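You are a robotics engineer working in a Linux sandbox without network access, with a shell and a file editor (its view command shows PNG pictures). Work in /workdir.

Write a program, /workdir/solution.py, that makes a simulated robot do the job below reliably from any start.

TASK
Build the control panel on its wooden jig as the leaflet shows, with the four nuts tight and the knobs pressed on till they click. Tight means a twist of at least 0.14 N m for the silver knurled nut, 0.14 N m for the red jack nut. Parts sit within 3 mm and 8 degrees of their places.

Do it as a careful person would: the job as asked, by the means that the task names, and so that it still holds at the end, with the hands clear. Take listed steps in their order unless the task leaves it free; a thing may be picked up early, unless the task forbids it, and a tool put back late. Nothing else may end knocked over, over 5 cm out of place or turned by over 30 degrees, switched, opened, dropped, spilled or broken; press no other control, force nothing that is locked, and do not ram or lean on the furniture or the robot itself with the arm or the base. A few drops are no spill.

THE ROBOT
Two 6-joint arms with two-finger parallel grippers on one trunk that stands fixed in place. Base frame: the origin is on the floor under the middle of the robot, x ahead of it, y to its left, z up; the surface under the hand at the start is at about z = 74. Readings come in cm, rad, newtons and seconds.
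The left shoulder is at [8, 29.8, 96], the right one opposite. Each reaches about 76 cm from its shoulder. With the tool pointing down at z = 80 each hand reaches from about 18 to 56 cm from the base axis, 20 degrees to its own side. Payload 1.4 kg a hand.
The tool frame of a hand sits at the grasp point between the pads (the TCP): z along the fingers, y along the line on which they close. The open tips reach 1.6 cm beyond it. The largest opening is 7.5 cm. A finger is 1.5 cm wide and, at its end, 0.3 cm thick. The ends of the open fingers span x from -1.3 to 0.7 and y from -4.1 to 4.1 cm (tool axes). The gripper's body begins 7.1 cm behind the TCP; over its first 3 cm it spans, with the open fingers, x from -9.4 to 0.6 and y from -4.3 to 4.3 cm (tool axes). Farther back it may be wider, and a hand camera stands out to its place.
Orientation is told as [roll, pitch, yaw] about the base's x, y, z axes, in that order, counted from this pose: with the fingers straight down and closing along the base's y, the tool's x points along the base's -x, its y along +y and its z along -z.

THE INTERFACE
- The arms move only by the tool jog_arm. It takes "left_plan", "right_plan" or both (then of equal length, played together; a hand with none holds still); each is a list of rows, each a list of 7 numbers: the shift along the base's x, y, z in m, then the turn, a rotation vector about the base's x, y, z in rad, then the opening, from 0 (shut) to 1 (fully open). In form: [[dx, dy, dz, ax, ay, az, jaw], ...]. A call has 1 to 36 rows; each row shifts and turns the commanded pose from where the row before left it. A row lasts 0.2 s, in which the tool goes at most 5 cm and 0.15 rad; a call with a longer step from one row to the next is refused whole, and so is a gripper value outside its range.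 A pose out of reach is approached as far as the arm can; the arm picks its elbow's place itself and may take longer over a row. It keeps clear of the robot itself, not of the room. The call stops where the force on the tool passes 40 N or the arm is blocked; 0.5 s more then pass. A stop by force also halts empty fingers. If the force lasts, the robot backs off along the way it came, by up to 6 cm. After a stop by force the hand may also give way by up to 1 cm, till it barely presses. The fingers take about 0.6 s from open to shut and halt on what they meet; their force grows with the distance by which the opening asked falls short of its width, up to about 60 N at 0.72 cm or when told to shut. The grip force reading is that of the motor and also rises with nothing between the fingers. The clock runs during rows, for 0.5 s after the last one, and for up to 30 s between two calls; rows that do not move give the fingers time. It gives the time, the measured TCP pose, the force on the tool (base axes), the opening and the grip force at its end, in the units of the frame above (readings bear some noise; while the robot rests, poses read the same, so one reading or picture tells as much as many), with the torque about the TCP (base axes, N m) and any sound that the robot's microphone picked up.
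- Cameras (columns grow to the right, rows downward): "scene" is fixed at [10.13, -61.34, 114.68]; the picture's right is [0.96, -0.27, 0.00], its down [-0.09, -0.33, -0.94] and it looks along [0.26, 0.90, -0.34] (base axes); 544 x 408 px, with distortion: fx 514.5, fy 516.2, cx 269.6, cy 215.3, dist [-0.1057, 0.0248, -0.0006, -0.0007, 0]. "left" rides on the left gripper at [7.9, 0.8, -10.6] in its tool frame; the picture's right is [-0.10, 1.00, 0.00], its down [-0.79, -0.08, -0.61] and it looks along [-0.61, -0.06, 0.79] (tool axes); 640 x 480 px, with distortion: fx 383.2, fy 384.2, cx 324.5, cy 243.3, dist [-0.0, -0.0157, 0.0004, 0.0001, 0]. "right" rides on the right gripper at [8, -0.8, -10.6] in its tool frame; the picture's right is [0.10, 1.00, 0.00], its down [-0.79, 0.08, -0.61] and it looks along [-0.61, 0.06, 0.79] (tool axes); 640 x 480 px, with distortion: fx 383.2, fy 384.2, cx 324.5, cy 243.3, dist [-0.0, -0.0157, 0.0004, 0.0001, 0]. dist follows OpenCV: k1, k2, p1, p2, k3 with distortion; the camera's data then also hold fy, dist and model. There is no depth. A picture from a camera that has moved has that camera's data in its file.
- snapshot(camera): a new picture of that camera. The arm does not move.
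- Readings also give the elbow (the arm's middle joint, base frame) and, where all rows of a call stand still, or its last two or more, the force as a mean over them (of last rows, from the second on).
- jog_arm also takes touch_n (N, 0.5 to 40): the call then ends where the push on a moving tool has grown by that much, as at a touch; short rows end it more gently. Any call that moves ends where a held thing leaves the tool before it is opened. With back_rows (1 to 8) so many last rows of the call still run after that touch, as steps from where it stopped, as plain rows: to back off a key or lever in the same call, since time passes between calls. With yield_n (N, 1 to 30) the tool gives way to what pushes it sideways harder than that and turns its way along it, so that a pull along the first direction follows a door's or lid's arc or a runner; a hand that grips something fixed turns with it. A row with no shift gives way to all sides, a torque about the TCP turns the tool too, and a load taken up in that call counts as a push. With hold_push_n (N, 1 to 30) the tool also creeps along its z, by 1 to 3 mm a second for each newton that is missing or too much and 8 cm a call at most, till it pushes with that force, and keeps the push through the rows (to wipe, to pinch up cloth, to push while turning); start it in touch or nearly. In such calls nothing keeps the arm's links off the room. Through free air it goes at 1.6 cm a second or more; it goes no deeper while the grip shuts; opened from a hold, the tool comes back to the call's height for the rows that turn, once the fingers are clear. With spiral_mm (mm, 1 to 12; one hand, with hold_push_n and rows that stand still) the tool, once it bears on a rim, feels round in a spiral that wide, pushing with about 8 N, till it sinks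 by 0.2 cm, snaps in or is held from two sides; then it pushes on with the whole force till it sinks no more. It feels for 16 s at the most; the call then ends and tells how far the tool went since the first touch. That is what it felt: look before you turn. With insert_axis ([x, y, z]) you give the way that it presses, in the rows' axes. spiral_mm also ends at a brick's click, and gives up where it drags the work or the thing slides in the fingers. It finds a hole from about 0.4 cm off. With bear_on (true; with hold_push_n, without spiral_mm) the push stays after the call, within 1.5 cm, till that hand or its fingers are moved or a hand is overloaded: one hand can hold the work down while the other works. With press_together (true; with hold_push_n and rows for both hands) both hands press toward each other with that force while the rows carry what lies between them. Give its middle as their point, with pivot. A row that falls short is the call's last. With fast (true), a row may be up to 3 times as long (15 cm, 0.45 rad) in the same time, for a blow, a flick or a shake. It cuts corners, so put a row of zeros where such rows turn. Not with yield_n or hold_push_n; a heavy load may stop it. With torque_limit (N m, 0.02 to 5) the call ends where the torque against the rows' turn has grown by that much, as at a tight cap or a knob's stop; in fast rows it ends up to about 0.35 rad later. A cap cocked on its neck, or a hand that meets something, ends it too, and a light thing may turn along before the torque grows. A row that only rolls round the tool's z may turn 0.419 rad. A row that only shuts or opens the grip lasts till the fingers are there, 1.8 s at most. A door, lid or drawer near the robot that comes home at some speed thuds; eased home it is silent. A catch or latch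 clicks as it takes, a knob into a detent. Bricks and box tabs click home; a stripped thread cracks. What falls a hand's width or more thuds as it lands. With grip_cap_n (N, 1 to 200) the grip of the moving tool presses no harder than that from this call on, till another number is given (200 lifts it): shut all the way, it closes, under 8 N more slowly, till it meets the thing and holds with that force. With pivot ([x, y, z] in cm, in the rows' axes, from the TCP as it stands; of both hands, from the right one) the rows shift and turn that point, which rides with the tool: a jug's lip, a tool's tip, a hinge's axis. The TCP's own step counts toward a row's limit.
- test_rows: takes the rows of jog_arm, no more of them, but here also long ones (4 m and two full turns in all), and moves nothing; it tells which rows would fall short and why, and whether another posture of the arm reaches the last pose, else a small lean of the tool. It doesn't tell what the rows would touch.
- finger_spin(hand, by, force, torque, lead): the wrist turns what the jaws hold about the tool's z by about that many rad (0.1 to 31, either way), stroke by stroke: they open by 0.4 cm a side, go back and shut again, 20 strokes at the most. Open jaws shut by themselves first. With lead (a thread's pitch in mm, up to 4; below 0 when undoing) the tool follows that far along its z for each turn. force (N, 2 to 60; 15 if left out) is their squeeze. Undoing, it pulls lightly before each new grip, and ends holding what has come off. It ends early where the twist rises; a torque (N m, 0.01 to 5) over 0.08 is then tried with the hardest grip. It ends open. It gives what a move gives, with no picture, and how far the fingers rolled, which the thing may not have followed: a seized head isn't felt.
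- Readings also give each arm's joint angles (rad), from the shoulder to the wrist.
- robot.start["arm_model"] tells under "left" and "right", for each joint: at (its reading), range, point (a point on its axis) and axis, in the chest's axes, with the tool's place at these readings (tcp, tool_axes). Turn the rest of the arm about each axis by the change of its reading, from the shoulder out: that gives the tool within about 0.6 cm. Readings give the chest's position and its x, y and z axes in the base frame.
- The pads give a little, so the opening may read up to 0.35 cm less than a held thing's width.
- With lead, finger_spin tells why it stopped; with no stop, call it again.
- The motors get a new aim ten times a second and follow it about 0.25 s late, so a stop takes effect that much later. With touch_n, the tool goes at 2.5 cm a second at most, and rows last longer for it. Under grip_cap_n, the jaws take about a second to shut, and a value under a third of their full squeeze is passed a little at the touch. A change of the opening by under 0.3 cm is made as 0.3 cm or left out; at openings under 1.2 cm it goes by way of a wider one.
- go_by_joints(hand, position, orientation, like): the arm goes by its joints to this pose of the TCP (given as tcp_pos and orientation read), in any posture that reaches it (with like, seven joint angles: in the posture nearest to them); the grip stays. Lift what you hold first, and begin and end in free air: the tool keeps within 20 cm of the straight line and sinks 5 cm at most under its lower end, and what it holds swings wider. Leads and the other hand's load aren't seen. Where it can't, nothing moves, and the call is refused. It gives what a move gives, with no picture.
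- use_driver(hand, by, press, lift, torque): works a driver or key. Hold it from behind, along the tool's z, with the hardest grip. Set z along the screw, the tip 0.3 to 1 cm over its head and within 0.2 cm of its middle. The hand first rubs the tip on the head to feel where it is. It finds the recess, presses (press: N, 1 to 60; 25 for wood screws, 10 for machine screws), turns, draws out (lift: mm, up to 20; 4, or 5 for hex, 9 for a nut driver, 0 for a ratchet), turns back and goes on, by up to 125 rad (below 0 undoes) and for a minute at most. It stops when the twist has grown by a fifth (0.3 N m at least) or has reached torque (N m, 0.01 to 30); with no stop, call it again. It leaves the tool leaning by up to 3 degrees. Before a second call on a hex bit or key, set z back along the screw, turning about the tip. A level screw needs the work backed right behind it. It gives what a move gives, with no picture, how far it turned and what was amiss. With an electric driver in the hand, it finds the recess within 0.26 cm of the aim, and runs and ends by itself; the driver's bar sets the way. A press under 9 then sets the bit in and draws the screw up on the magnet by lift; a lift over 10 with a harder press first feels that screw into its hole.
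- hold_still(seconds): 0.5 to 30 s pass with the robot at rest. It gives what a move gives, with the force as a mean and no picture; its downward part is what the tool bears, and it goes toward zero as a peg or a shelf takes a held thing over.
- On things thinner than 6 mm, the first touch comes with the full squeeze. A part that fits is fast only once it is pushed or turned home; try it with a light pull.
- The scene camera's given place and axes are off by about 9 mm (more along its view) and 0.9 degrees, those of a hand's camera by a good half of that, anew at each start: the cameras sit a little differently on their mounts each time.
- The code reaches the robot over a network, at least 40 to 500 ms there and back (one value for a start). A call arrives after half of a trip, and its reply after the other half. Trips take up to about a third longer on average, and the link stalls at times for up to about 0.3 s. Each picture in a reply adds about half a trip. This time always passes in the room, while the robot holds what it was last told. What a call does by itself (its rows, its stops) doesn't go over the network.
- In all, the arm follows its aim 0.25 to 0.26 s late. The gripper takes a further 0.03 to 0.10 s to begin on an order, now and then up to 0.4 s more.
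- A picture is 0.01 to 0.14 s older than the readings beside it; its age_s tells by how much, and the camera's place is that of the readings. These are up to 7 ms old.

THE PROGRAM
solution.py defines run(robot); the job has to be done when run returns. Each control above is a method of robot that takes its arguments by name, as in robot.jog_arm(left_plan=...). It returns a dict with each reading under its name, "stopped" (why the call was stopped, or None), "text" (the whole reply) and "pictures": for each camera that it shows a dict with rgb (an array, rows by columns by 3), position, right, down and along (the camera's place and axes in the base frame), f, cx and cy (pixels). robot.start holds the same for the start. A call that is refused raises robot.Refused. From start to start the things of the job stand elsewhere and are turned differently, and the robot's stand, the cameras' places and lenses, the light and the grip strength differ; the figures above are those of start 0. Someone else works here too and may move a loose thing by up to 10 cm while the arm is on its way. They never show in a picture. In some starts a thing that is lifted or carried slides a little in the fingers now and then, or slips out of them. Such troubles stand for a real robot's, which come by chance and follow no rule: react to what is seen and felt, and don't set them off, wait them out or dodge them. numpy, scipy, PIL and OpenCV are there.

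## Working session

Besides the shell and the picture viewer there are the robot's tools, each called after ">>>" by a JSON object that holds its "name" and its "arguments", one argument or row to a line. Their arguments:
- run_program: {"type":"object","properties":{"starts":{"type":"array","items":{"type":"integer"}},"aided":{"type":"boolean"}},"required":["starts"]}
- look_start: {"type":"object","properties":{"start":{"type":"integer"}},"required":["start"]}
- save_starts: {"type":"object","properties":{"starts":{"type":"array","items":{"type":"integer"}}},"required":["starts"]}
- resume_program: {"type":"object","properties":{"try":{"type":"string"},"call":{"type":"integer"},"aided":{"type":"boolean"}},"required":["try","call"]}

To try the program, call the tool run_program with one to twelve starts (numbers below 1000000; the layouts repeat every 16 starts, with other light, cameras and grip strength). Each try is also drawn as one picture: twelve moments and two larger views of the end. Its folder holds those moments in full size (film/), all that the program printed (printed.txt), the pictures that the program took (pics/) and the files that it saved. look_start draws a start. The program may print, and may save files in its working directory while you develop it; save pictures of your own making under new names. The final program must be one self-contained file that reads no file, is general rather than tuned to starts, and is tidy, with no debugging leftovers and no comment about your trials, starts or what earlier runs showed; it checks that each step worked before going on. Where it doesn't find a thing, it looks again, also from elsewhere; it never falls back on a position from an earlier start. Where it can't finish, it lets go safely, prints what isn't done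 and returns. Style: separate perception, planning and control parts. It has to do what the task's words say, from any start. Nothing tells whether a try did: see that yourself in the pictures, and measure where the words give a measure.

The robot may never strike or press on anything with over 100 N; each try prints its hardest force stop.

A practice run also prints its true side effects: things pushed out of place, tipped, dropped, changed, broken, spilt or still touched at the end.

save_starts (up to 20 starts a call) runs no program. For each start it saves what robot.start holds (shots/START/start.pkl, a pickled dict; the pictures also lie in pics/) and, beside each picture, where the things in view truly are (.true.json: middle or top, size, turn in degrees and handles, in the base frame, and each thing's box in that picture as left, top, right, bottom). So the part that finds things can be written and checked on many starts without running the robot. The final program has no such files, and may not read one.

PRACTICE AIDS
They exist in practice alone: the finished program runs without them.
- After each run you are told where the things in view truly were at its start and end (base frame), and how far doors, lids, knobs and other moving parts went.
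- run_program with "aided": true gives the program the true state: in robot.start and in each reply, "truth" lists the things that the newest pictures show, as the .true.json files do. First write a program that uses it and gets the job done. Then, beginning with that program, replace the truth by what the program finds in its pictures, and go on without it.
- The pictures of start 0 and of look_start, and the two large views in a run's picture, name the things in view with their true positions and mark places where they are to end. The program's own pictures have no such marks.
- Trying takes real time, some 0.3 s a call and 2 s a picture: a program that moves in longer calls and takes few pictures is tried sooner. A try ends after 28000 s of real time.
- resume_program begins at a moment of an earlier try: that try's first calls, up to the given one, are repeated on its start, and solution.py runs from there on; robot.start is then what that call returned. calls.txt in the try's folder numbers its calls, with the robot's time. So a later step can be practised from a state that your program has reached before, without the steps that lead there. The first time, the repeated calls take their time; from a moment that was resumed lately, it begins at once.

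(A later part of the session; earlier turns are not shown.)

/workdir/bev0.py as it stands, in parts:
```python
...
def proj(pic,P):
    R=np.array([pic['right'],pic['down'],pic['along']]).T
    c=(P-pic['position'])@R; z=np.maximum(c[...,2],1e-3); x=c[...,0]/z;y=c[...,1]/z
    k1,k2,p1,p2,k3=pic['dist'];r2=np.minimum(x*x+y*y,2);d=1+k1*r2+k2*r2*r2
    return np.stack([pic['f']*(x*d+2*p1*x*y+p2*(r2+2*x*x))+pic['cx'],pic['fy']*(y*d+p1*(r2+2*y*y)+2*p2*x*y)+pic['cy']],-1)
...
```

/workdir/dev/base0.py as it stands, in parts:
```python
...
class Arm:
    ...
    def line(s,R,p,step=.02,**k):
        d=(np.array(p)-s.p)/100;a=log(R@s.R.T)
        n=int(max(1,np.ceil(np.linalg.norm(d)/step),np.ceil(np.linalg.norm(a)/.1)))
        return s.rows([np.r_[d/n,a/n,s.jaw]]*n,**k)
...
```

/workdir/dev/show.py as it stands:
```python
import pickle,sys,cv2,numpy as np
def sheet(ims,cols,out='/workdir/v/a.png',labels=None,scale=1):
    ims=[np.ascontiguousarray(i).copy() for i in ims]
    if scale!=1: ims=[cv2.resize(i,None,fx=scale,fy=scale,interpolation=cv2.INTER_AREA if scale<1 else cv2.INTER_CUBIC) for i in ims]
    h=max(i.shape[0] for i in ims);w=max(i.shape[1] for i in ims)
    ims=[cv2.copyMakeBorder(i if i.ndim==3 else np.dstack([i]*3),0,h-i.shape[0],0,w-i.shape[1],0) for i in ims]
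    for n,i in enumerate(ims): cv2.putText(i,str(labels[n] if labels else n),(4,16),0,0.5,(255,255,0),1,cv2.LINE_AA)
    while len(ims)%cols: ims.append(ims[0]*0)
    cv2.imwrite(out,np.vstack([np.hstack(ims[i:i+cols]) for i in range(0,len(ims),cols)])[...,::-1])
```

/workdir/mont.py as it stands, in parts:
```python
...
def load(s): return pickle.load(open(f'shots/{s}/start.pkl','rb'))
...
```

View /workdir/v/a.png

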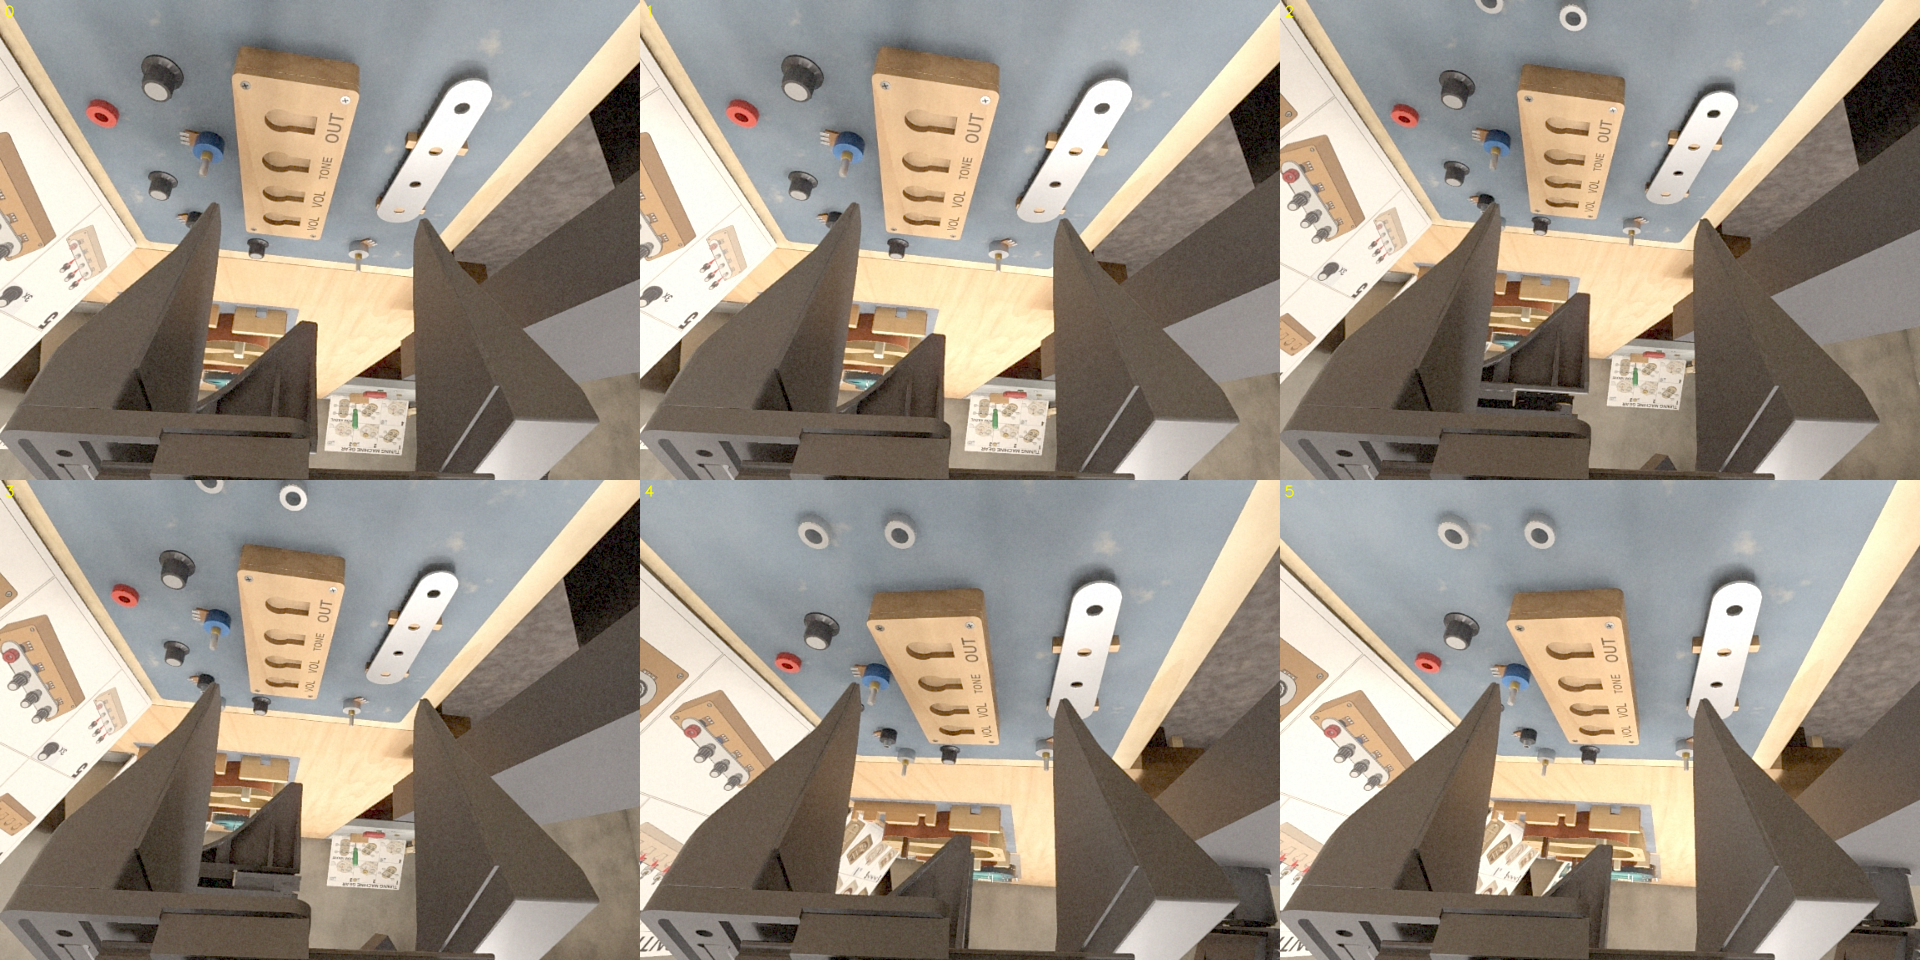

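View /workdir/v/b.png

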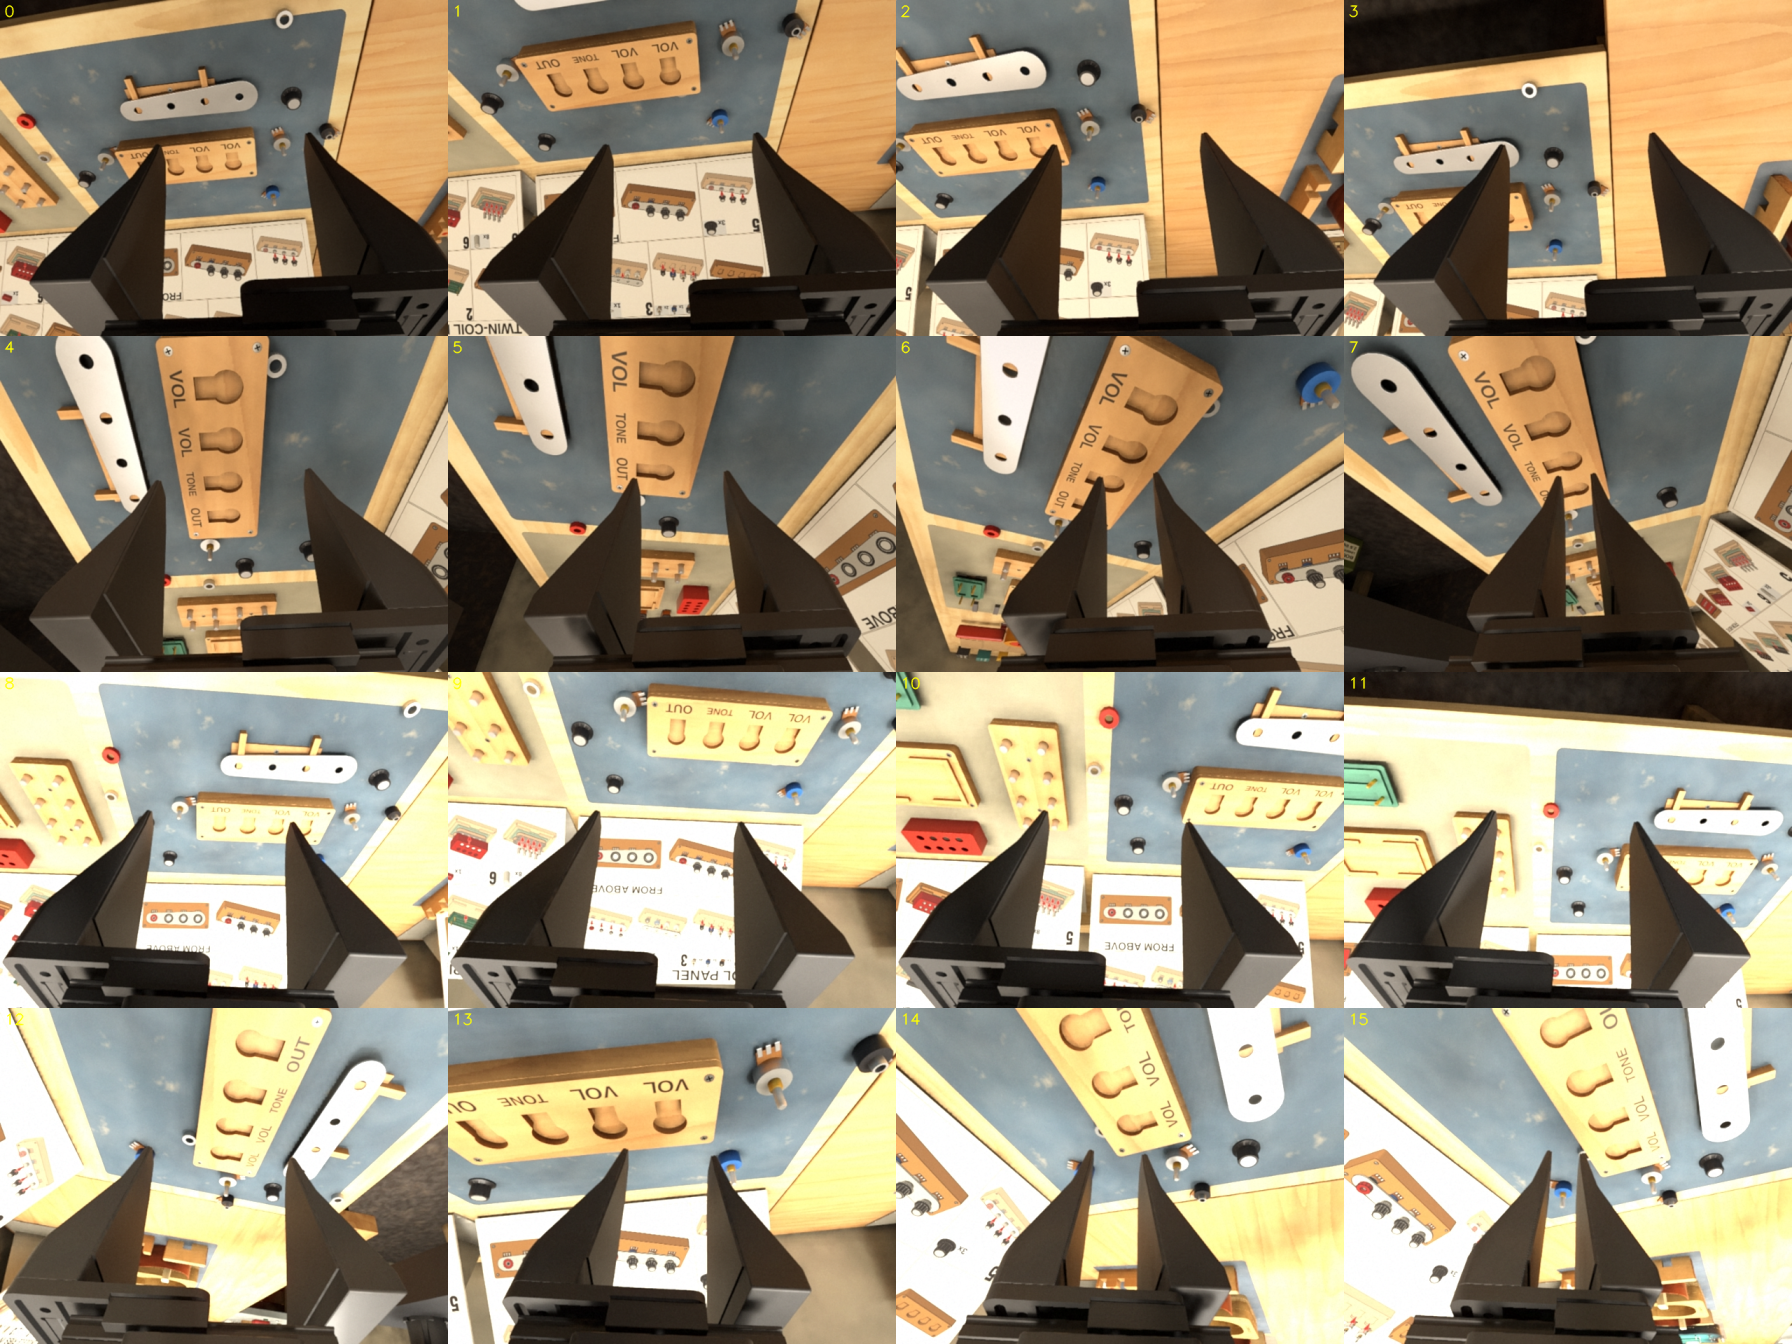

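```bash
cd /workdir/dev; cat > t1.py <<'E'
from show import *
import json
pic=json.load(open('../runs/003_start1/pics/054_left.json')); im=cv2.imread('../runs/003_start1/pics/054_left.png')[...,::-1]
Km=np.array([[383.2,0,324.5],[0,384.2,243.3],[0,0,1]]);D=np.array(pic['dist'],float)
P=np.array([[38.4,-9.8,74.8],[43.5,-10.1,74.8],[49.4,-16.4,74.8],[52.6,2.4,74.8],[50.1,10.8,75.8],[41.2,22.4,75.8]])
uv=np.array([[43,211.5],[85.5,273.5],[58,341],[298,339],[408.5,312],[626,167]])
ok,rv,tv=cv2.solvePnP(P,uv,Km,D,flags=cv2.SOLVEPNP_SQPNP)
rv,tv=cv2.solvePnPRefineLM(P,uv,Km,D,rv,tv)
print(cv2.projectPoints(P,rv,tv,Km,D)[0][:,0]-uv)
R=cv2.Rodrigues(rv)[0].T; print(-R@tv[:,0],pic['position'])
Rn=np.array([pic['right'],pic['down'],pic['along']]).T; print(np.degrees(cv2.Rodrigues(R@Rn.T)[0].T))
X,Y=np.meshgrid(np.arange(44,32,-.0125),np.arange(15,-7,-.0125),indexing='ij')
u=cv2.projectPoints(np.stack([X,Y,X*0+76.0],-1).reshape(-1,3),rv,tv,Km,D)[0].reshape(*X.shape,2).astype(np.float32)
b=cv2.remap(np.ascontiguousarray(im),u[...,0],u[...,1],cv2.INTER_CUBIC)
for x in range(33,44): cv2.line(b,(0,int((44-x)*80)),(2000,int((44-x)*80)),(0,255,0)); cv2.putText(b,str(x),(0,int((44-x)*80)),0,.5,(255,255,0))
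for y in range(-6,15): cv2.line(b,(int((15-y)*80),0),(int((15-y)*80),2000),(0,255,0)); cv2.putText(b,str(y),(int((15-y)*80),40),0,.5,(255,255,0))
sheet([b],1)
E
python3 t1.py
```

```text
[[-0.31770424 -0.39206594]
 [ 0.78170974  1.09135569]
 [-0.53823633 -0.72803925]
 [ 0.49022707 -0.49415919]
 [-0.22531756  0.90020862]
 [-0.13229715 -0.36382488]]
[29.6523278   9.2751795  93.71881119] [29.36, 7.73, 93.56]
[[-0.32633968  0.13907701 -5.77707212]]
```

View /workdir/v/a.png

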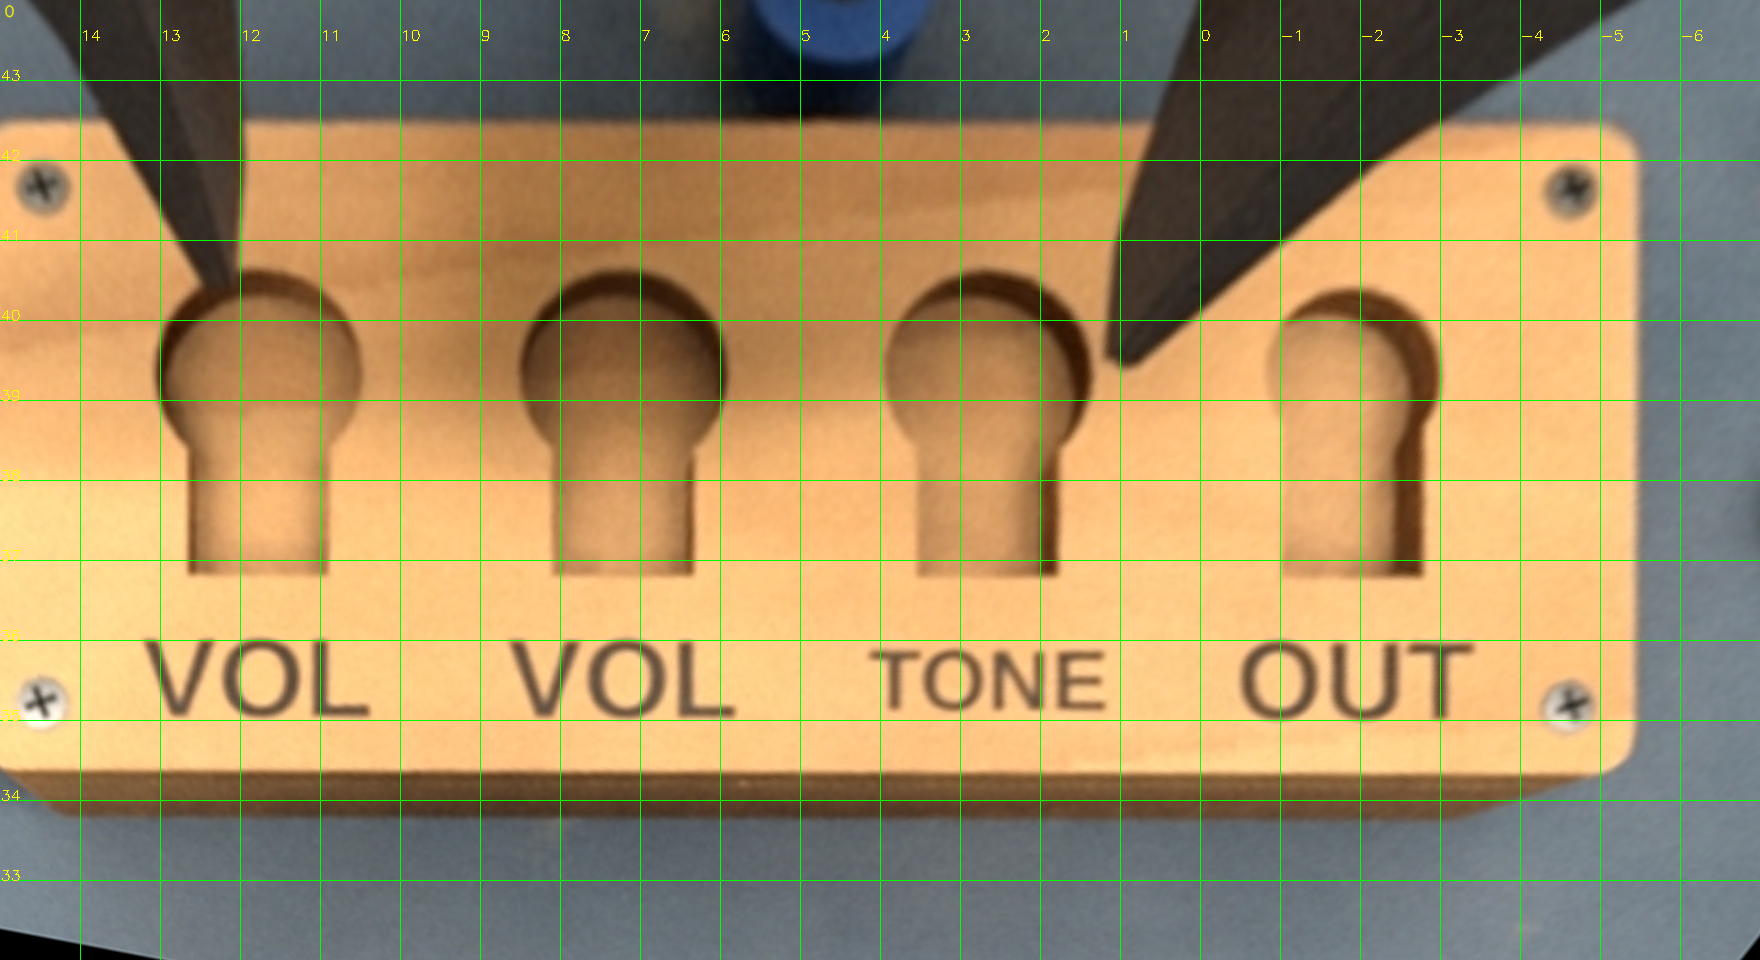

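```bash
cd /workdir/dev; python3 -c "
from show import *
g=lambda i:(255*(i/255.)**.5).astype(np.uint8)
ims=[cv2.imread(f'../runs/003_start1/pics/{n}_left.png')[...,::-1] for n in ['054','059']]
L=pickle.load(open('../runs/004_start1/log.pkl','rb'))['log']
S=[d for d in L if d['tag']=='side']
def z(i,x0,y0,x1,y1,s):
    c=cv2.resize(g(i[y0:y1,x0:x1]),None,fx=s,fy=s,interpolation=cv2.INTER_CUBIC)
    st=50 if s<4 else 10
    for x in range(-(-x0//st)*st,x1,st): cv2.line(c,(int((x-x0+.5)*s),0),(int((x-x0+.5)*s),8),(255,0,0)); cv2.putText(c,str(x),(int((x-x0)*s)-10,30),0,.4,(255,0,0))
    for y in range(-(-y0//st)*st,y1,st): cv2.line(c,(0,int((y-y0+.5)*s)),(8,int((y-y0+.5)*s)),(255,0,0)); cv2.putText(c,str(y),(10,int((y-y0)*s)+4),0,.4,(255,0,0))
    return c
a=z(ims[0],0,170,640,480,2.8)
b=np.hstack([z(ims[1],262,185,377,275,6),z(cv2.imread('../runs/003_start1/pics/063_left.png')[...,::-1],285,185,355,275,6),z(S[0]['pic']['rgb'],220,315,333,405,6)])
sheet([a,b],1)
"
```

```text
(no output)
```

View /workdir/v/a.png

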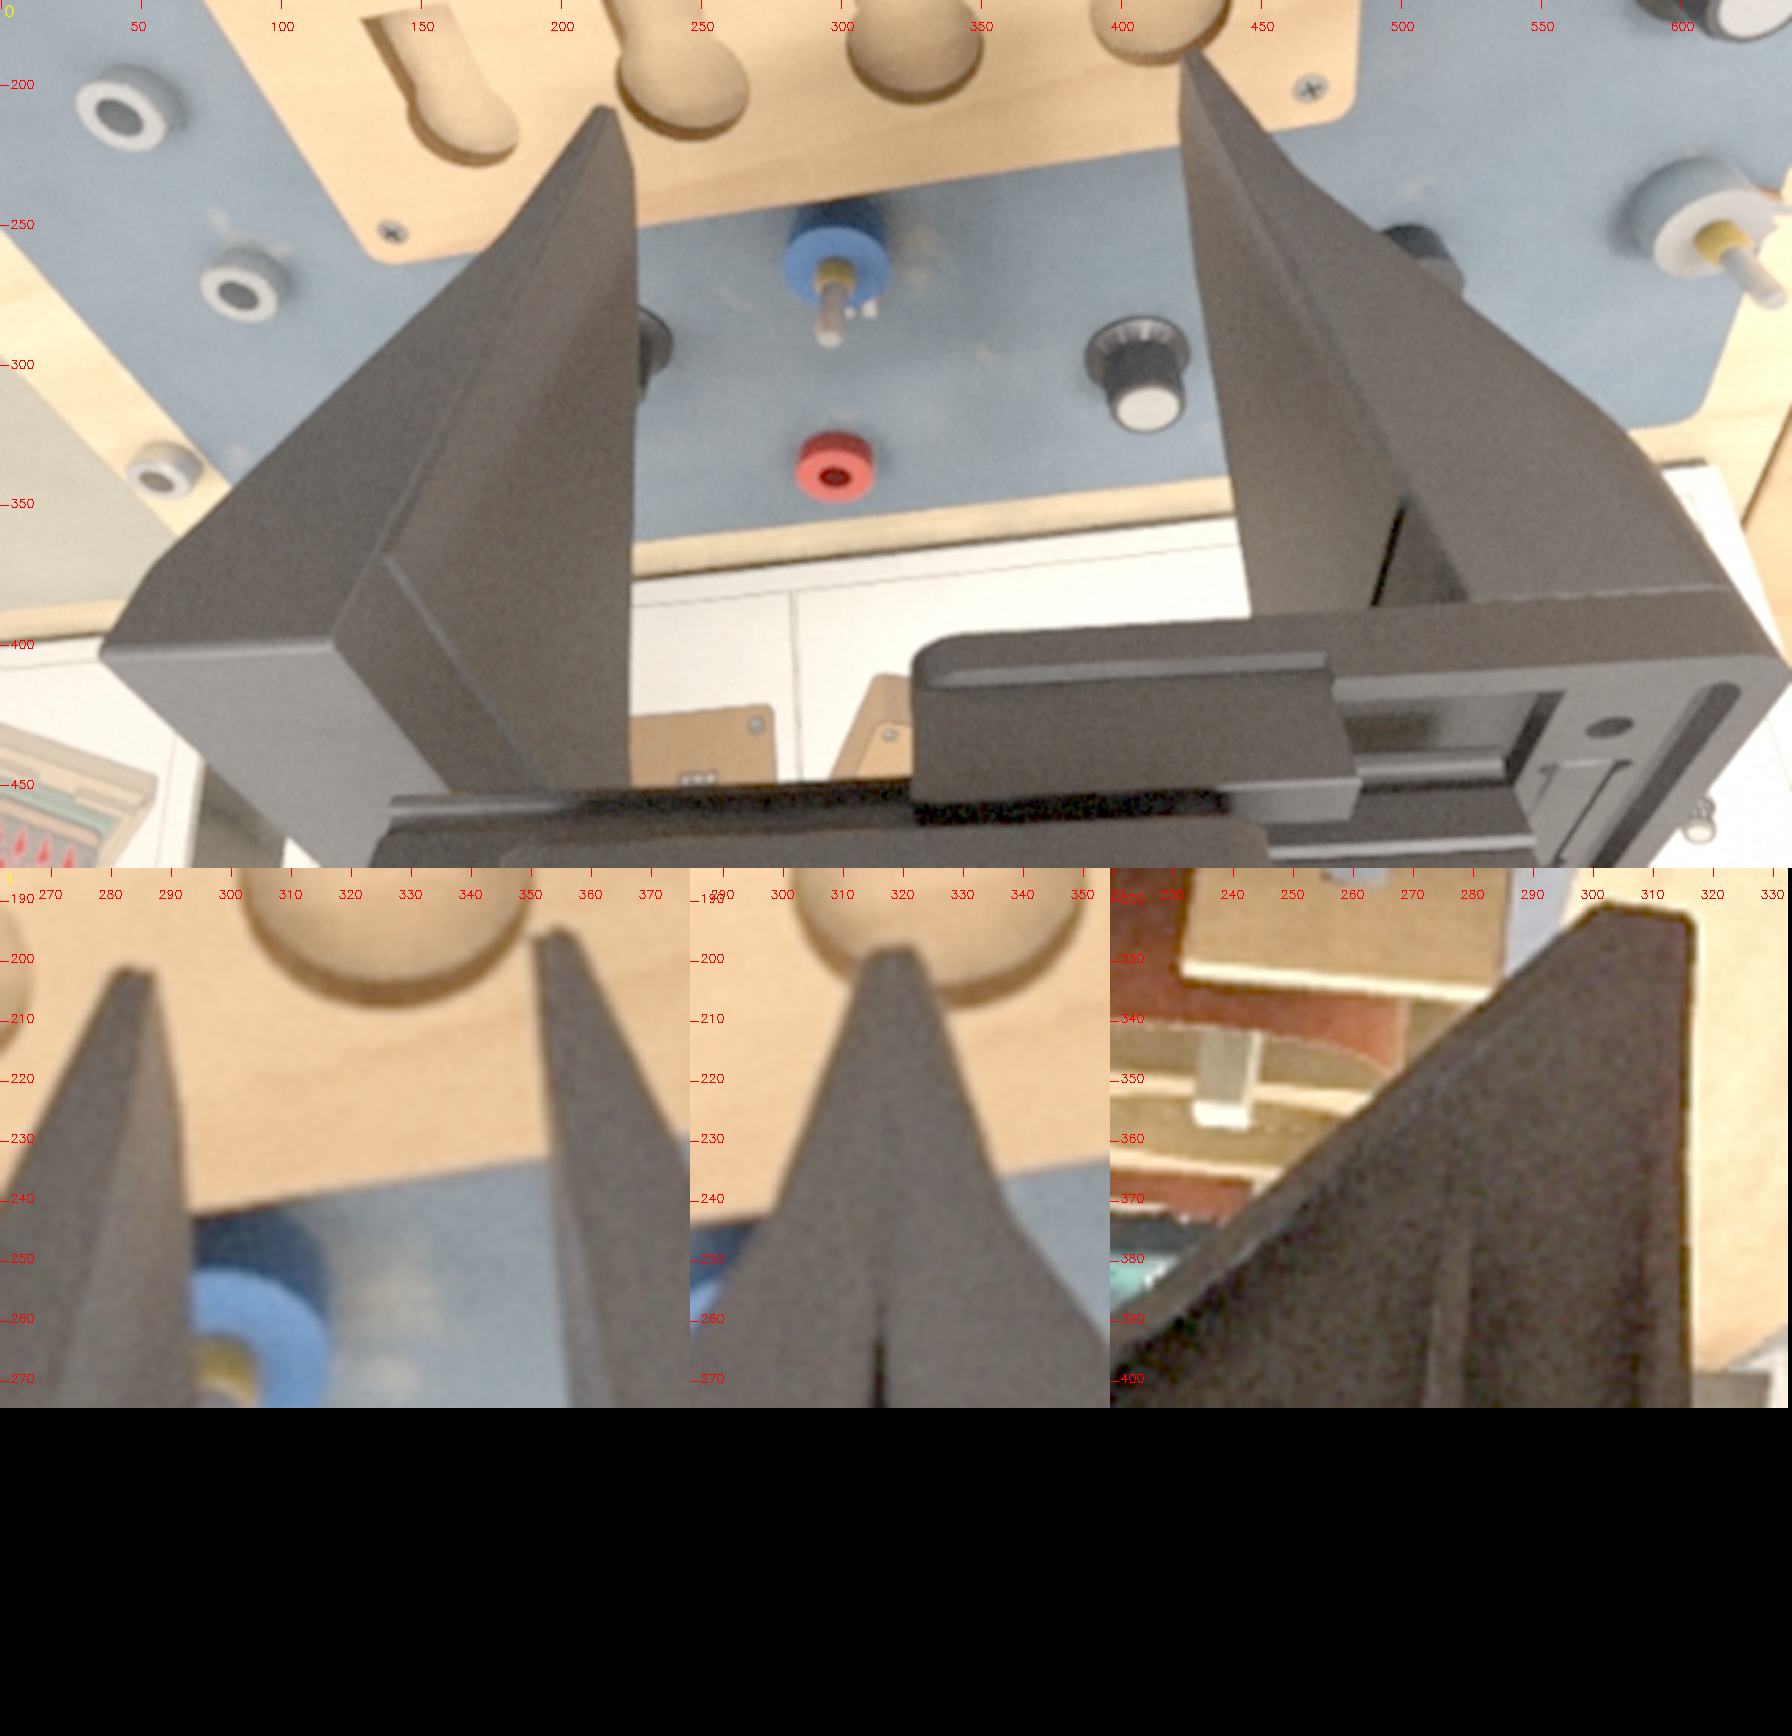

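```bash
cd /workdir/dev; cat > core1.py <<'E'
import cv2, numpy as np
from scipy.spatial.transform import Rotation
def rot(v): return cv2.Rodrigues(np.asarray(v,float))[0]
def rotvec(R): return Rotation.from_matrix(R[:3,:3]).as_rotvec()
def pose(R=np.eye(3),p=(0,0,0)):
    T=np.eye(4);T[:3,:3]=R;T[:3,3]=p;return T
def inv(T): return pose(T[:3,:3].T,-T[:3,:3].T@T[:3,3])
def ap(T,P): return np.asarray(P)@T[:3,:3].T+T[:3,3]
def twist(x): return pose(rot(x[3:6]),x[:3])
def unit(v): return v/np.maximum(np.linalg.norm(v,axis=-1,keepdims=True),1e-9)
class View:
    def __init__(s,shot):
        s.rgb=shot['rgb'].astype(np.float32);s.f=np.array([shot['f'],shot['fy']]);s.c=np.array([shot['cx'],shot['cy']]);s.dist=np.array(shot['dist'],float)
        s.nominal=pose(Rotation.from_matrix(np.array([shot['right'],shot['down'],shot['along']]).T).as_matrix(),shot['position'])
        s.lum=cv2.GaussianBlur(s.rgb@np.float32([.5,.5,0]),(0,0),.6)
        s.free=np.ones(s.lum.shape,np.uint8)
    def px(s,P,zoom=0):
        z=np.maximum(P[...,2],.5);x=P[...,0]/z;y=P[...,1]/z
        k1,k2,p1,p2,k3=s.dist;r2=np.minimum(x*x+y*y,2.5);d=1+r2*(k1+r2*(k2+r2*k3))
        return np.stack([x*d+2*p1*x*y+p2*(r2+2*x*x),y*d+p1*(r2+2*y*y)+2*p2*x*y],-1)*s.f*(1+zoom)+s.c
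    def rays(s,uv):
        K=np.array([[s.f[0],0,s.c[0]],[0,s.f[1],s.c[1]],[0,0,1]])
        n=cv2.undistortPoints(np.asarray(uv,float).reshape(-1,1,2),K,s.dist)[:,0]
        return np.c_[n,np.ones(len(n))]
    def sample(s,img,uv):
        uv=uv.astype(np.float32); return cv2.remap(img,uv[...,0],uv[...,1],cv2.INTER_LINEAR,borderMode=cv2.BORDER_REPLICATE)
    def sees(s,uv,m=3):
        h,w=s.lum.shape;i=np.clip(np.round(uv).astype(int),0,[w-1,h-1])
        return (uv[...,0]>m)&(uv[...,0]<w-1-m)&(uv[...,1]>m)&(uv[...,1]<h-1-m)&(s.free[i[...,1],i[...,0]]>0)
def chain(pts,step=.2,closed=False):
    pts=np.array(pts,float)
    if closed: pts=np.vstack([pts,pts[:1]])
    L=np.r_[0,np.cumsum(np.linalg.norm(np.diff(pts,axis=0),axis=1))]
    n=step if isinstance(step,int) else max(1,int(round(L[-1]/step)))
    t=(np.arange(n)+.5)/n*L[-1]
    at=lambda t:np.stack([np.interp(t,L,c) for c in pts.T],-1)
    return at(t),unit(at(t+.01)-at(t-.01))
def arc(c,r,a0,a1,n=24):
    a=np.linspace(a0,a1,n);return np.c_[c[0]+np.ravel(r)[0]*np.cos(a),c[1]+np.ravel(r)[-1]*np.sin(a)]
def normals(view,T,P,D):
    uv=view.px(ap(T,P));t=unit(view.px(ap(T,P+.02*D))-uv)
    return uv,np.stack([-t[:,1],t[:,0]],-1),t
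def search(view,img,uv,n,t,kind,reach):
    """kind +1/-1: brightness rises/falls along n; 0: dark line"""
    s=np.arange(-reach-3,reach+3.01,.5)
    g=uv[:,None]+s[None,:,None]*n[:,None]
    p=sum(view.sample(img,g+k*t[:,None]) for k in (-1,0,1))/3
    e=p[:,8:-4]-p[:,4:-8]
    r=np.minimum(p[:,:-12],p[:,12:])*0+(p[:,2:-10]+p[:,10:-2])/2-p[:,6:-6]
    resp=np.where(kind[:,None]==0,r,e*kind[:,None]); s=s[6:-6]
    k=np.argmax(resp[:,1:-1]*np.exp(-.5*(s[1:-1]/reach)**2),1)+1;i=np.arange(len(k))
    for _ in range(2): k=np.clip(k+(resp[i,k+1]>resp[i,k])-1*(resp[i,k-1]>resp[i,k]),1,len(s)-2)
    a,b,c=resp[i,k-1],resp[i,k],resp[i,k+1]
    ok=(b>=a)&(b>=c)
    off=s[k]+.25*(a-c)/np.minimum(a-2*b+c,-1e-6)*ok
    return off,np.where(ok,b,0)
def solve(res,x0,sig,w=None,scale=None,iters=4,mean=None):
    x=np.array(x0,float);sig=np.asarray(sig,float);mean=np.array(x0,float) if mean is None else mean
    for it in range(iters):
        r=res(x);Jm=np.stack([(res(x+1e-4*min(1,s)*e)-r)/(1e-4*min(1,s)) for s,e in zip(sig,np.eye(len(x)))],1)
        W=np.ones(len(r)) if w is None else w
        d=np.zeros(len(x))
        for _ in range(4 if scale else 1):
            Wr=W/(1+((r+Jm@d)/scale)**2)**2 if scale else W
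            H=Jm.T@(Jm*Wr[:,None])+np.diag(sig**-2.)
            d=-np.linalg.solve(H,Jm.T@(Wr*r)+(x-mean)*sig**-2.)
        x=x+d
    return x,H
E
cat > jig1.py <<'E'
from core1 import *
from show import *
PAR=dict(hx=4.0,hy=10.25,cr=.6,px=.9,pitch=4.5,py=0,r=1.27,rj=1.07,sw=.875,sl=2.5,tx=-2.8)
def letters():
    # (u: to the reader's right, v: up), in cm from the word's middle
    def V(x): return [[(x-.33,.42),(x-.03,-.38)],[(x+.03,-.38),(x+.33,.42)]]
    return V
TEXT={ # strokes in (u,v)
}
def strokes(p):
    VOL=[[(-1.26,.40),(-1.01,-.30)],[(-.88,-.30),(-.63,.40)],arc((.08,0),(.36,.40),0,6.283),[(.75,.40),(.75,-.28)],[(.9,-.39),(1.35,-.39)]]
    TONE=[[(-1.42,.31),(-.90,.31)],[(-1.15,.18),(-1.15,-.3)],arc((-.45,0),(.28,.31),0,6.283),[(.10,.1),(.10,-.3)],[(.58,.3),(.58,-.1)],[(.87,.25),(.87,-.25)],[(1.0,.31),(1.35,.31)],[(1.0,0),(1.35,0)],[(1.0,-.31),(1.35,-.31)]]
    OUT=[arc((-.92,0),(.37,.40),0,6.283),[(-.21,.4),(-.21,-.1)],arc((.12,-.1),(.33,.3),3.14,6.283),[(.44,-.1),(.44,.4)],[(.7,.4),(1.42,.4)],[(1.06,.25),(1.06,-.4)]]
    return [VOL,VOL,TONE,OUT]
def model(p,counts=None):
    hx,hy,cr=p['hx'],p['hy'],p['cr'];C=[]
    for i,(sx,sy) in enumerate([(1,1),(-1,1),(-1,-1),(1,-1)]):
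        C.append((arc((sx*(hx-cr),sy*(hy-cr)),cr,i*np.pi/2,(i+1)*np.pi/2),4,1,0))
    C+=[([(hx,-hy+cr),(hx,hy-cr)],80,1,0),([(hx-cr,hy),(-hx+cr,hy)],30,1,0),([(-hx,hy-cr),(-hx,-hy+cr)],80,1,0),([(-hx+cr,-hy),(hx-cr,-hy)],30,1,0)]
    for i in range(4):
        y=p['py']+(1.5-i)*p['pitch'];x=p['px'];r=p['r'] if i<3 else p['rj'];sw=p['sw'];a=np.pi-np.arcsin(sw/r)-.1;x0=x-np.sqrt(r*r-sw*sw)-.1;x1=x-p['sl']
        C+=[(arc((x,y),r,-a,a,60),28,-1,1),([(x0,y+sw),(x1+.1,y+sw)],7,-1,1),([(x1,y+sw-.1),(x1,y-sw+.1)],7,-1,1),([(x1+.1,y-sw),(x0,y-sw)],7,-1,1)]
        for s in strokes(p)[i]:
            s=np.array(s);C.append((np.c_[p['tx']+s[:,1],y-s[:,0]],12 if len(s)>2 else 4,0,2))
    P,D,Kd,G=[],[],[],[]
    for pts,n,k,g in C:
        a,b=chain(pts,n);P.append(a);D.append(b);Kd+=[k]*len(a);G+=[g]*len(a)
    z=lambda a:np.c_[np.vstack(a),np.zeros(len(Kd))]
    return z(P),z(D),-np.array(Kd,float),np.array(G)
def darkmask(v):
    g=v.rgb.max(2);m=(g<.42*np.percentile(g,85)).astype(np.uint8)
    m=cv2.morphologyEx(m,cv2.MORPH_OPEN,np.ones((3,3)));m[:150]=0
    n,l=cv2.connectedComponents(m);keep=np.unique(l[380:]);keep=keep[keep>0]
    v.free=(1-cv2.dilate(np.isin(l,keep).astype(np.uint8),np.ones((13,13))))
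def coarse(v,T):
    s=.25;X,Y=np.meshgrid(np.arange(20,62,s),np.arange(-30,30,s),indexing='ij')
    uv=v.px(ap(inv(T),np.stack([X,Y,X*0+76.2],-1)));b=v.sample(v.rgb,uv);ok=v.sees(uv)
    w=(b[...,0]-b[...,2])/(b[...,0]+b[...,2]+20);wood=((w>.12)&ok).astype(np.float32);blue=((w<0)&ok).astype(np.float32)
    best=(0,)
    gx,gy=np.meshgrid(np.arange(-32,33)*s,np.arange(-56,57)*s,indexing='ij')
    for a in np.radians(np.arange(-15,16,1.5)):
        x=np.abs(gx*np.cos(a)+gy*np.sin(a));y=np.abs(gy*np.cos(a)-gx*np.sin(a))
        I=((x<4)&(y<10.25)).astype(np.float32);O=((x<6)&(y<12.25))-I
        f=lambda im,k:cv2.filter2D(im,-1,k/k.sum(),borderType=0)
        sc=f(wood-blue,I).clip(0)*f(blue-.5*wood,O).clip(0)
        i=np.unravel_index(sc.argmax(),sc.shape)
        if sc[i]>best[0]: best=(sc[i],pose(rot([0,0,a]),[X[i],Y[i],76.2]))
    return best
def track(v,T,M,reaches,sig=(2,2,2,.1,.1,.2)):
    P,D,Kd,G=M;sw=0
    for reach in reaches:
        uv,n,t=normals(v,T,P,D);m=v.sees(uv)&((G==0)|(reach<5)|((G==1)&(reach<8)))
        off,st=search(v,v.lum,uv[m],n[m],t[m],Kd[m],reach);tg=uv[m]+off[:,None]*n[m]
        w=np.clip(st/40,0,1)**2*(st>8)
        res=lambda x:((v.px(ap(T@twist(x),P[m]))-tg)*n[m]).sum(1)-x[6]*Kd[m]
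        x,H=solve(res,np.zeros(7),list(sig)+[.3],w,scale=max(.6,reach*.6),iters=2)
        r=res(x);T=T@twist(x)
    good=(np.abs(r)<.8)&(w>.1)
    return T,dict(m=m,tg=tg,n=n[m],w=w,r=r,sw=x[6],good=good,H=H,frac=[round(float(good[G[m]==g].mean()),2) if (G[m]==g).any() else -1 for g in range(3)])
if __name__=='__main__':
    import time
    M=model(PAR);out=[]
    for run in ['004_start1','004_start14','004_start7']:
        L=pickle.load(open(f'../runs/{run}/log.pkl','rb'))['log'];ims=[];t0=time.time();bad=0
        for i,d in enumerate(L):
            if d['tag']=='side': continue
            v=View(d['pic']);darkmask(v);c=coarse(v,v.nominal)
            if c[0]<.15: print('none',i,c[0]);continue
            T=inv(v.nominal)@c[1]
            T,f=track(v,T,M,[20,12,7,4,3,2,2])
            ok=min(f['frac'][0],f['frac'][2])>.6
            if not ok: print(run,i,round(c[0],2),f['frac'],round(f['sw'],2))
            else: out.append(dict(run=run,i=i,T=T,f=f,d={k:x for k,x in d.items() if k!='pic'},cam={k:x for k,x in d['pic'].items() if k!='rgb'}))
            if i in (6,31):
                im=cv2.resize(d['pic']['rgb'],None,fx=2,fy=2,interpolation=cv2.INTER_CUBIC)[:560]
                for u,g in zip(v.px(ap(T,M[0][f['m']])),f['good']): cv2.circle(im,tuple(np.round((u*2+.5)*16).astype(int)),20,(0,255,0) if g else (255,0,0),-1,cv2.LINE_AA,4)
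                ims.append(im)
        print(run,time.time()-t0)
        if run=='004_start14': sheet(ims,1)
    pickle.dump(out,open('fits.pkl','wb'))
E
python3 jig1.py
```

```text
none 1 0.07840958
004_start1 5 0.22 [1.0, 0.97, 0.36] -0.1
004_start1 7 0.61 [1.0, 0.99, 0.46] -0.11
004_start1 8 0.49 [1.0, 0.88, 0.51] 0.07
004_start1 9 0.6 [1.0, 0.98, 0.6] -0.11
004_start1 10 0.29 [1.0, 1.0, 0.37] -0.17
004_start1 11 0.36 [1.0, 1.0, 0.46] -0.09
004_start1 14 0.45 [1.0, 0.97, 0.44] -0.11
004_start1 15 0.3 [1.0, 0.93, 0.45] -0.09
004_start1 16 0.16 [0.75, 0.76, 0.21] -0.2
004_start1 17 0.23 [1.0, 1.0, 0.42] -0.2
004_start1 19 0.29 [1.0, 1.0, 0.47] -0.12
004_start1 20 0.38 [0.98, 0.99, 0.43] -0.11
004_start1 21 0.25 [1.0, 1.0, 0.49] -0.17
004_start1 23 0.54 [1.0, 0.98, 0.51] -0.17
004_start1 24 0.58 [1.0, 0.88, 0.54] 0.07
004_start1 25 0.3 [1.0, 0.95, 0.49] -0.13
004_start1 26 0.42 [0.85, 0.08, 0.19] 0.46
none 27 0.09959238
004_start1 29 0.32 [1.0, 0.17, 0.26] 0.26
004_start1 30 0.35 [0.92, 0.32, 0.29] 0.08
none 32 0.14197856
004_start1 33 0.28 [0.72, 0.02, 0.14] 0.25
004_start1 34 0.5 [1.0, 1.0, 0.51] -0.23
004_start1 35 0.51 [0.62, 0.06, 0.15] 0.07
004_start1 37 0.54 [1.0, 0.99, 0.45] -0.22
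004_start1 38 0.53 [0.58, 0.08, 0.16] -0.11
004_start1 40 0.58 [1.0, 0.99, 0.6] -0.26
004_start1 42 0.46 [0.63, 0.13, 0.18] 0.2
004_start1 43 0.53 [1.0, 1.0, 0.58] -0.22
004_start1 44 0.46 [1.0, 0.93, 0.53] -0.17
004_start1 45 0.39 [0.95, 0.07, 0.21] 0.33
004_start1 49 0.36 [0.36, 0.0, 0.19] 0.02
004_start1 50 0.2 [0.35, 0.07, 0.07] 0.42
004_start1 51 0.17 [0.15, 0.02, 0.05] -0.13
004_start1 5.532522201538086
004_start14 3 0.2 [0.64, 0.03, 0.0] 0.01
004_start14 5 0.35 [1.0, 0.96, 0.53] -0.15
004_start14 7 0.35 [0.99, 0.92, 0.46] -0.13
004_start14 8 0.33 [1.0, 0.99, 0.46] -0.15
004_start14 11 0.19 [0.4, 0.07, 0.11] 0.09
004_start14 13 0.3 [0.68, 0.0, 0.12] 0.13
004_start14 14 0.41 [1.0, 0.89, 0.54] -0.02
004_start14 15 0.54 [0.95, 0.91, 0.54] -0.09
none 16 0.14284785
004_start14 18 0.26 [1.0, 0.96, 0.5] -0.21
004_start14 19 0.41 [1.0, 0.84, 0.55] 0.02
004_start14 20 0.22 [0.08, 0.06, 0.02] -0.0
004_start14 21 0.33 [0.97, 0.92, 0.32] -0.1
004_start14 23 0.2 [0.57, 0.04, 0.02] 0.02
004_start14 26 0.25 [0.99, 0.57, 0.46] 0.47
004_start14 29 0.19 [0.73, 0.05, 0.0] 0.16
004_start14 30 0.55 [0.97, 0.72, 0.51] 0.32
004_start14 32 0.33 [0.68, 0.15, 0.17] -0.64
004_start14 38 0.25 [0.97, 0.84, 0.52] 0.02
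004_start14 40 0.38 [0.75, 0.03, 0.06] 0.06
004_start14 44 0.44 [0.98, 0.85, 0.59] 0.11
004_start14 45 0.35 [0.59, 0.07, 0.04] -0.03
004_start14 46 0.27 [0.69, 0.01, 0.1] -0.0
004_start14 51 0.47 [1.0, 0.79, 0.58] 0.11
004_start14 5.651668071746826
none 1 0.09291694
none 2 0.09083578
none 3 0.1167731
004_start7 4 0.3 [1.0, 0.94, 0.6] -0.16
004_start7 5 0.17 [1.0, 1.0, 0.51] -0.32
004_start7 6 0.18 [1.0, 0.96, 0.52] -0.25
none 9 0.13142064
004_start7 11 0.18 [0.5, 0.05, 0.14] 0.18
none 13 0.12741289
004_start7 14 0.23 [1.0, 1.0, 0.55] -0.27
none 15 0.13666666
none 16 0.14061995
004_start7 20 0.21 [1.0, 0.99, 0.49] -0.27
none 22 0.12858017
none 23 0.12423336
004_start7 25 0.16 [0.27, 0.22, 0.16] 0.56
004_start7 27 0.18 [0.5, 0.02, 0.0] -0.01
004_start7 30 0.41 [0.75, 0.97, 0.56] -0.12
004_start7 31 0.45 [1.0, 1.0, 0.48] -0.14
004_start7 32 0.33 [0.78, 0.86, 0.6] -0.02
004_start7 33 0.3 [0.65, 0.01, 0.11] -0.04
004_start7 34 0.24 [0.62, 0.04, 0.09] -0.05
004_start7 35 0.31 [0.97, 0.99, 0.42] -0.15
004_start7 36 0.43 [1.0, 0.96, 0.57] -0.19
004_start7 37 0.35 [1.0, 0.99, 0.57] -0.14
004_start7 38 0.47 [1.0, 0.99, 0.53] -0.15
004_start7 40 0.27 [1.0, 0.99, 0.49] -0.2
004_start7 41 0.27 [0.75, 0.02, 0.15] -0.03
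004_start7 43 0.41 [1.0, 0.99, 0.5] -0.17
004_start7 44 0.29 [0.99, 0.9, 0.45] 0.01
004_start7 45 0.53 [0.9, 0.87, 0.54] 0.09
004_start7 46 0.43 [0.83, 0.96, 0.48] -0.1
004_start7 47 0.42 [1.0, 0.99, 0.6] -0.13
004_start7 48 0.39 [1.0, 0.94, 0.57] -0.02
004_start7 49 0.26 [1.0, 1.0, 0.47] -0.11
004_start7 50 0.52 [0.92, 0.95, 0.57] -0.04
004_start7 51 0.32 [0.9, 0.94, 0.46] -0.08
004_start7 5.387011766433716
```

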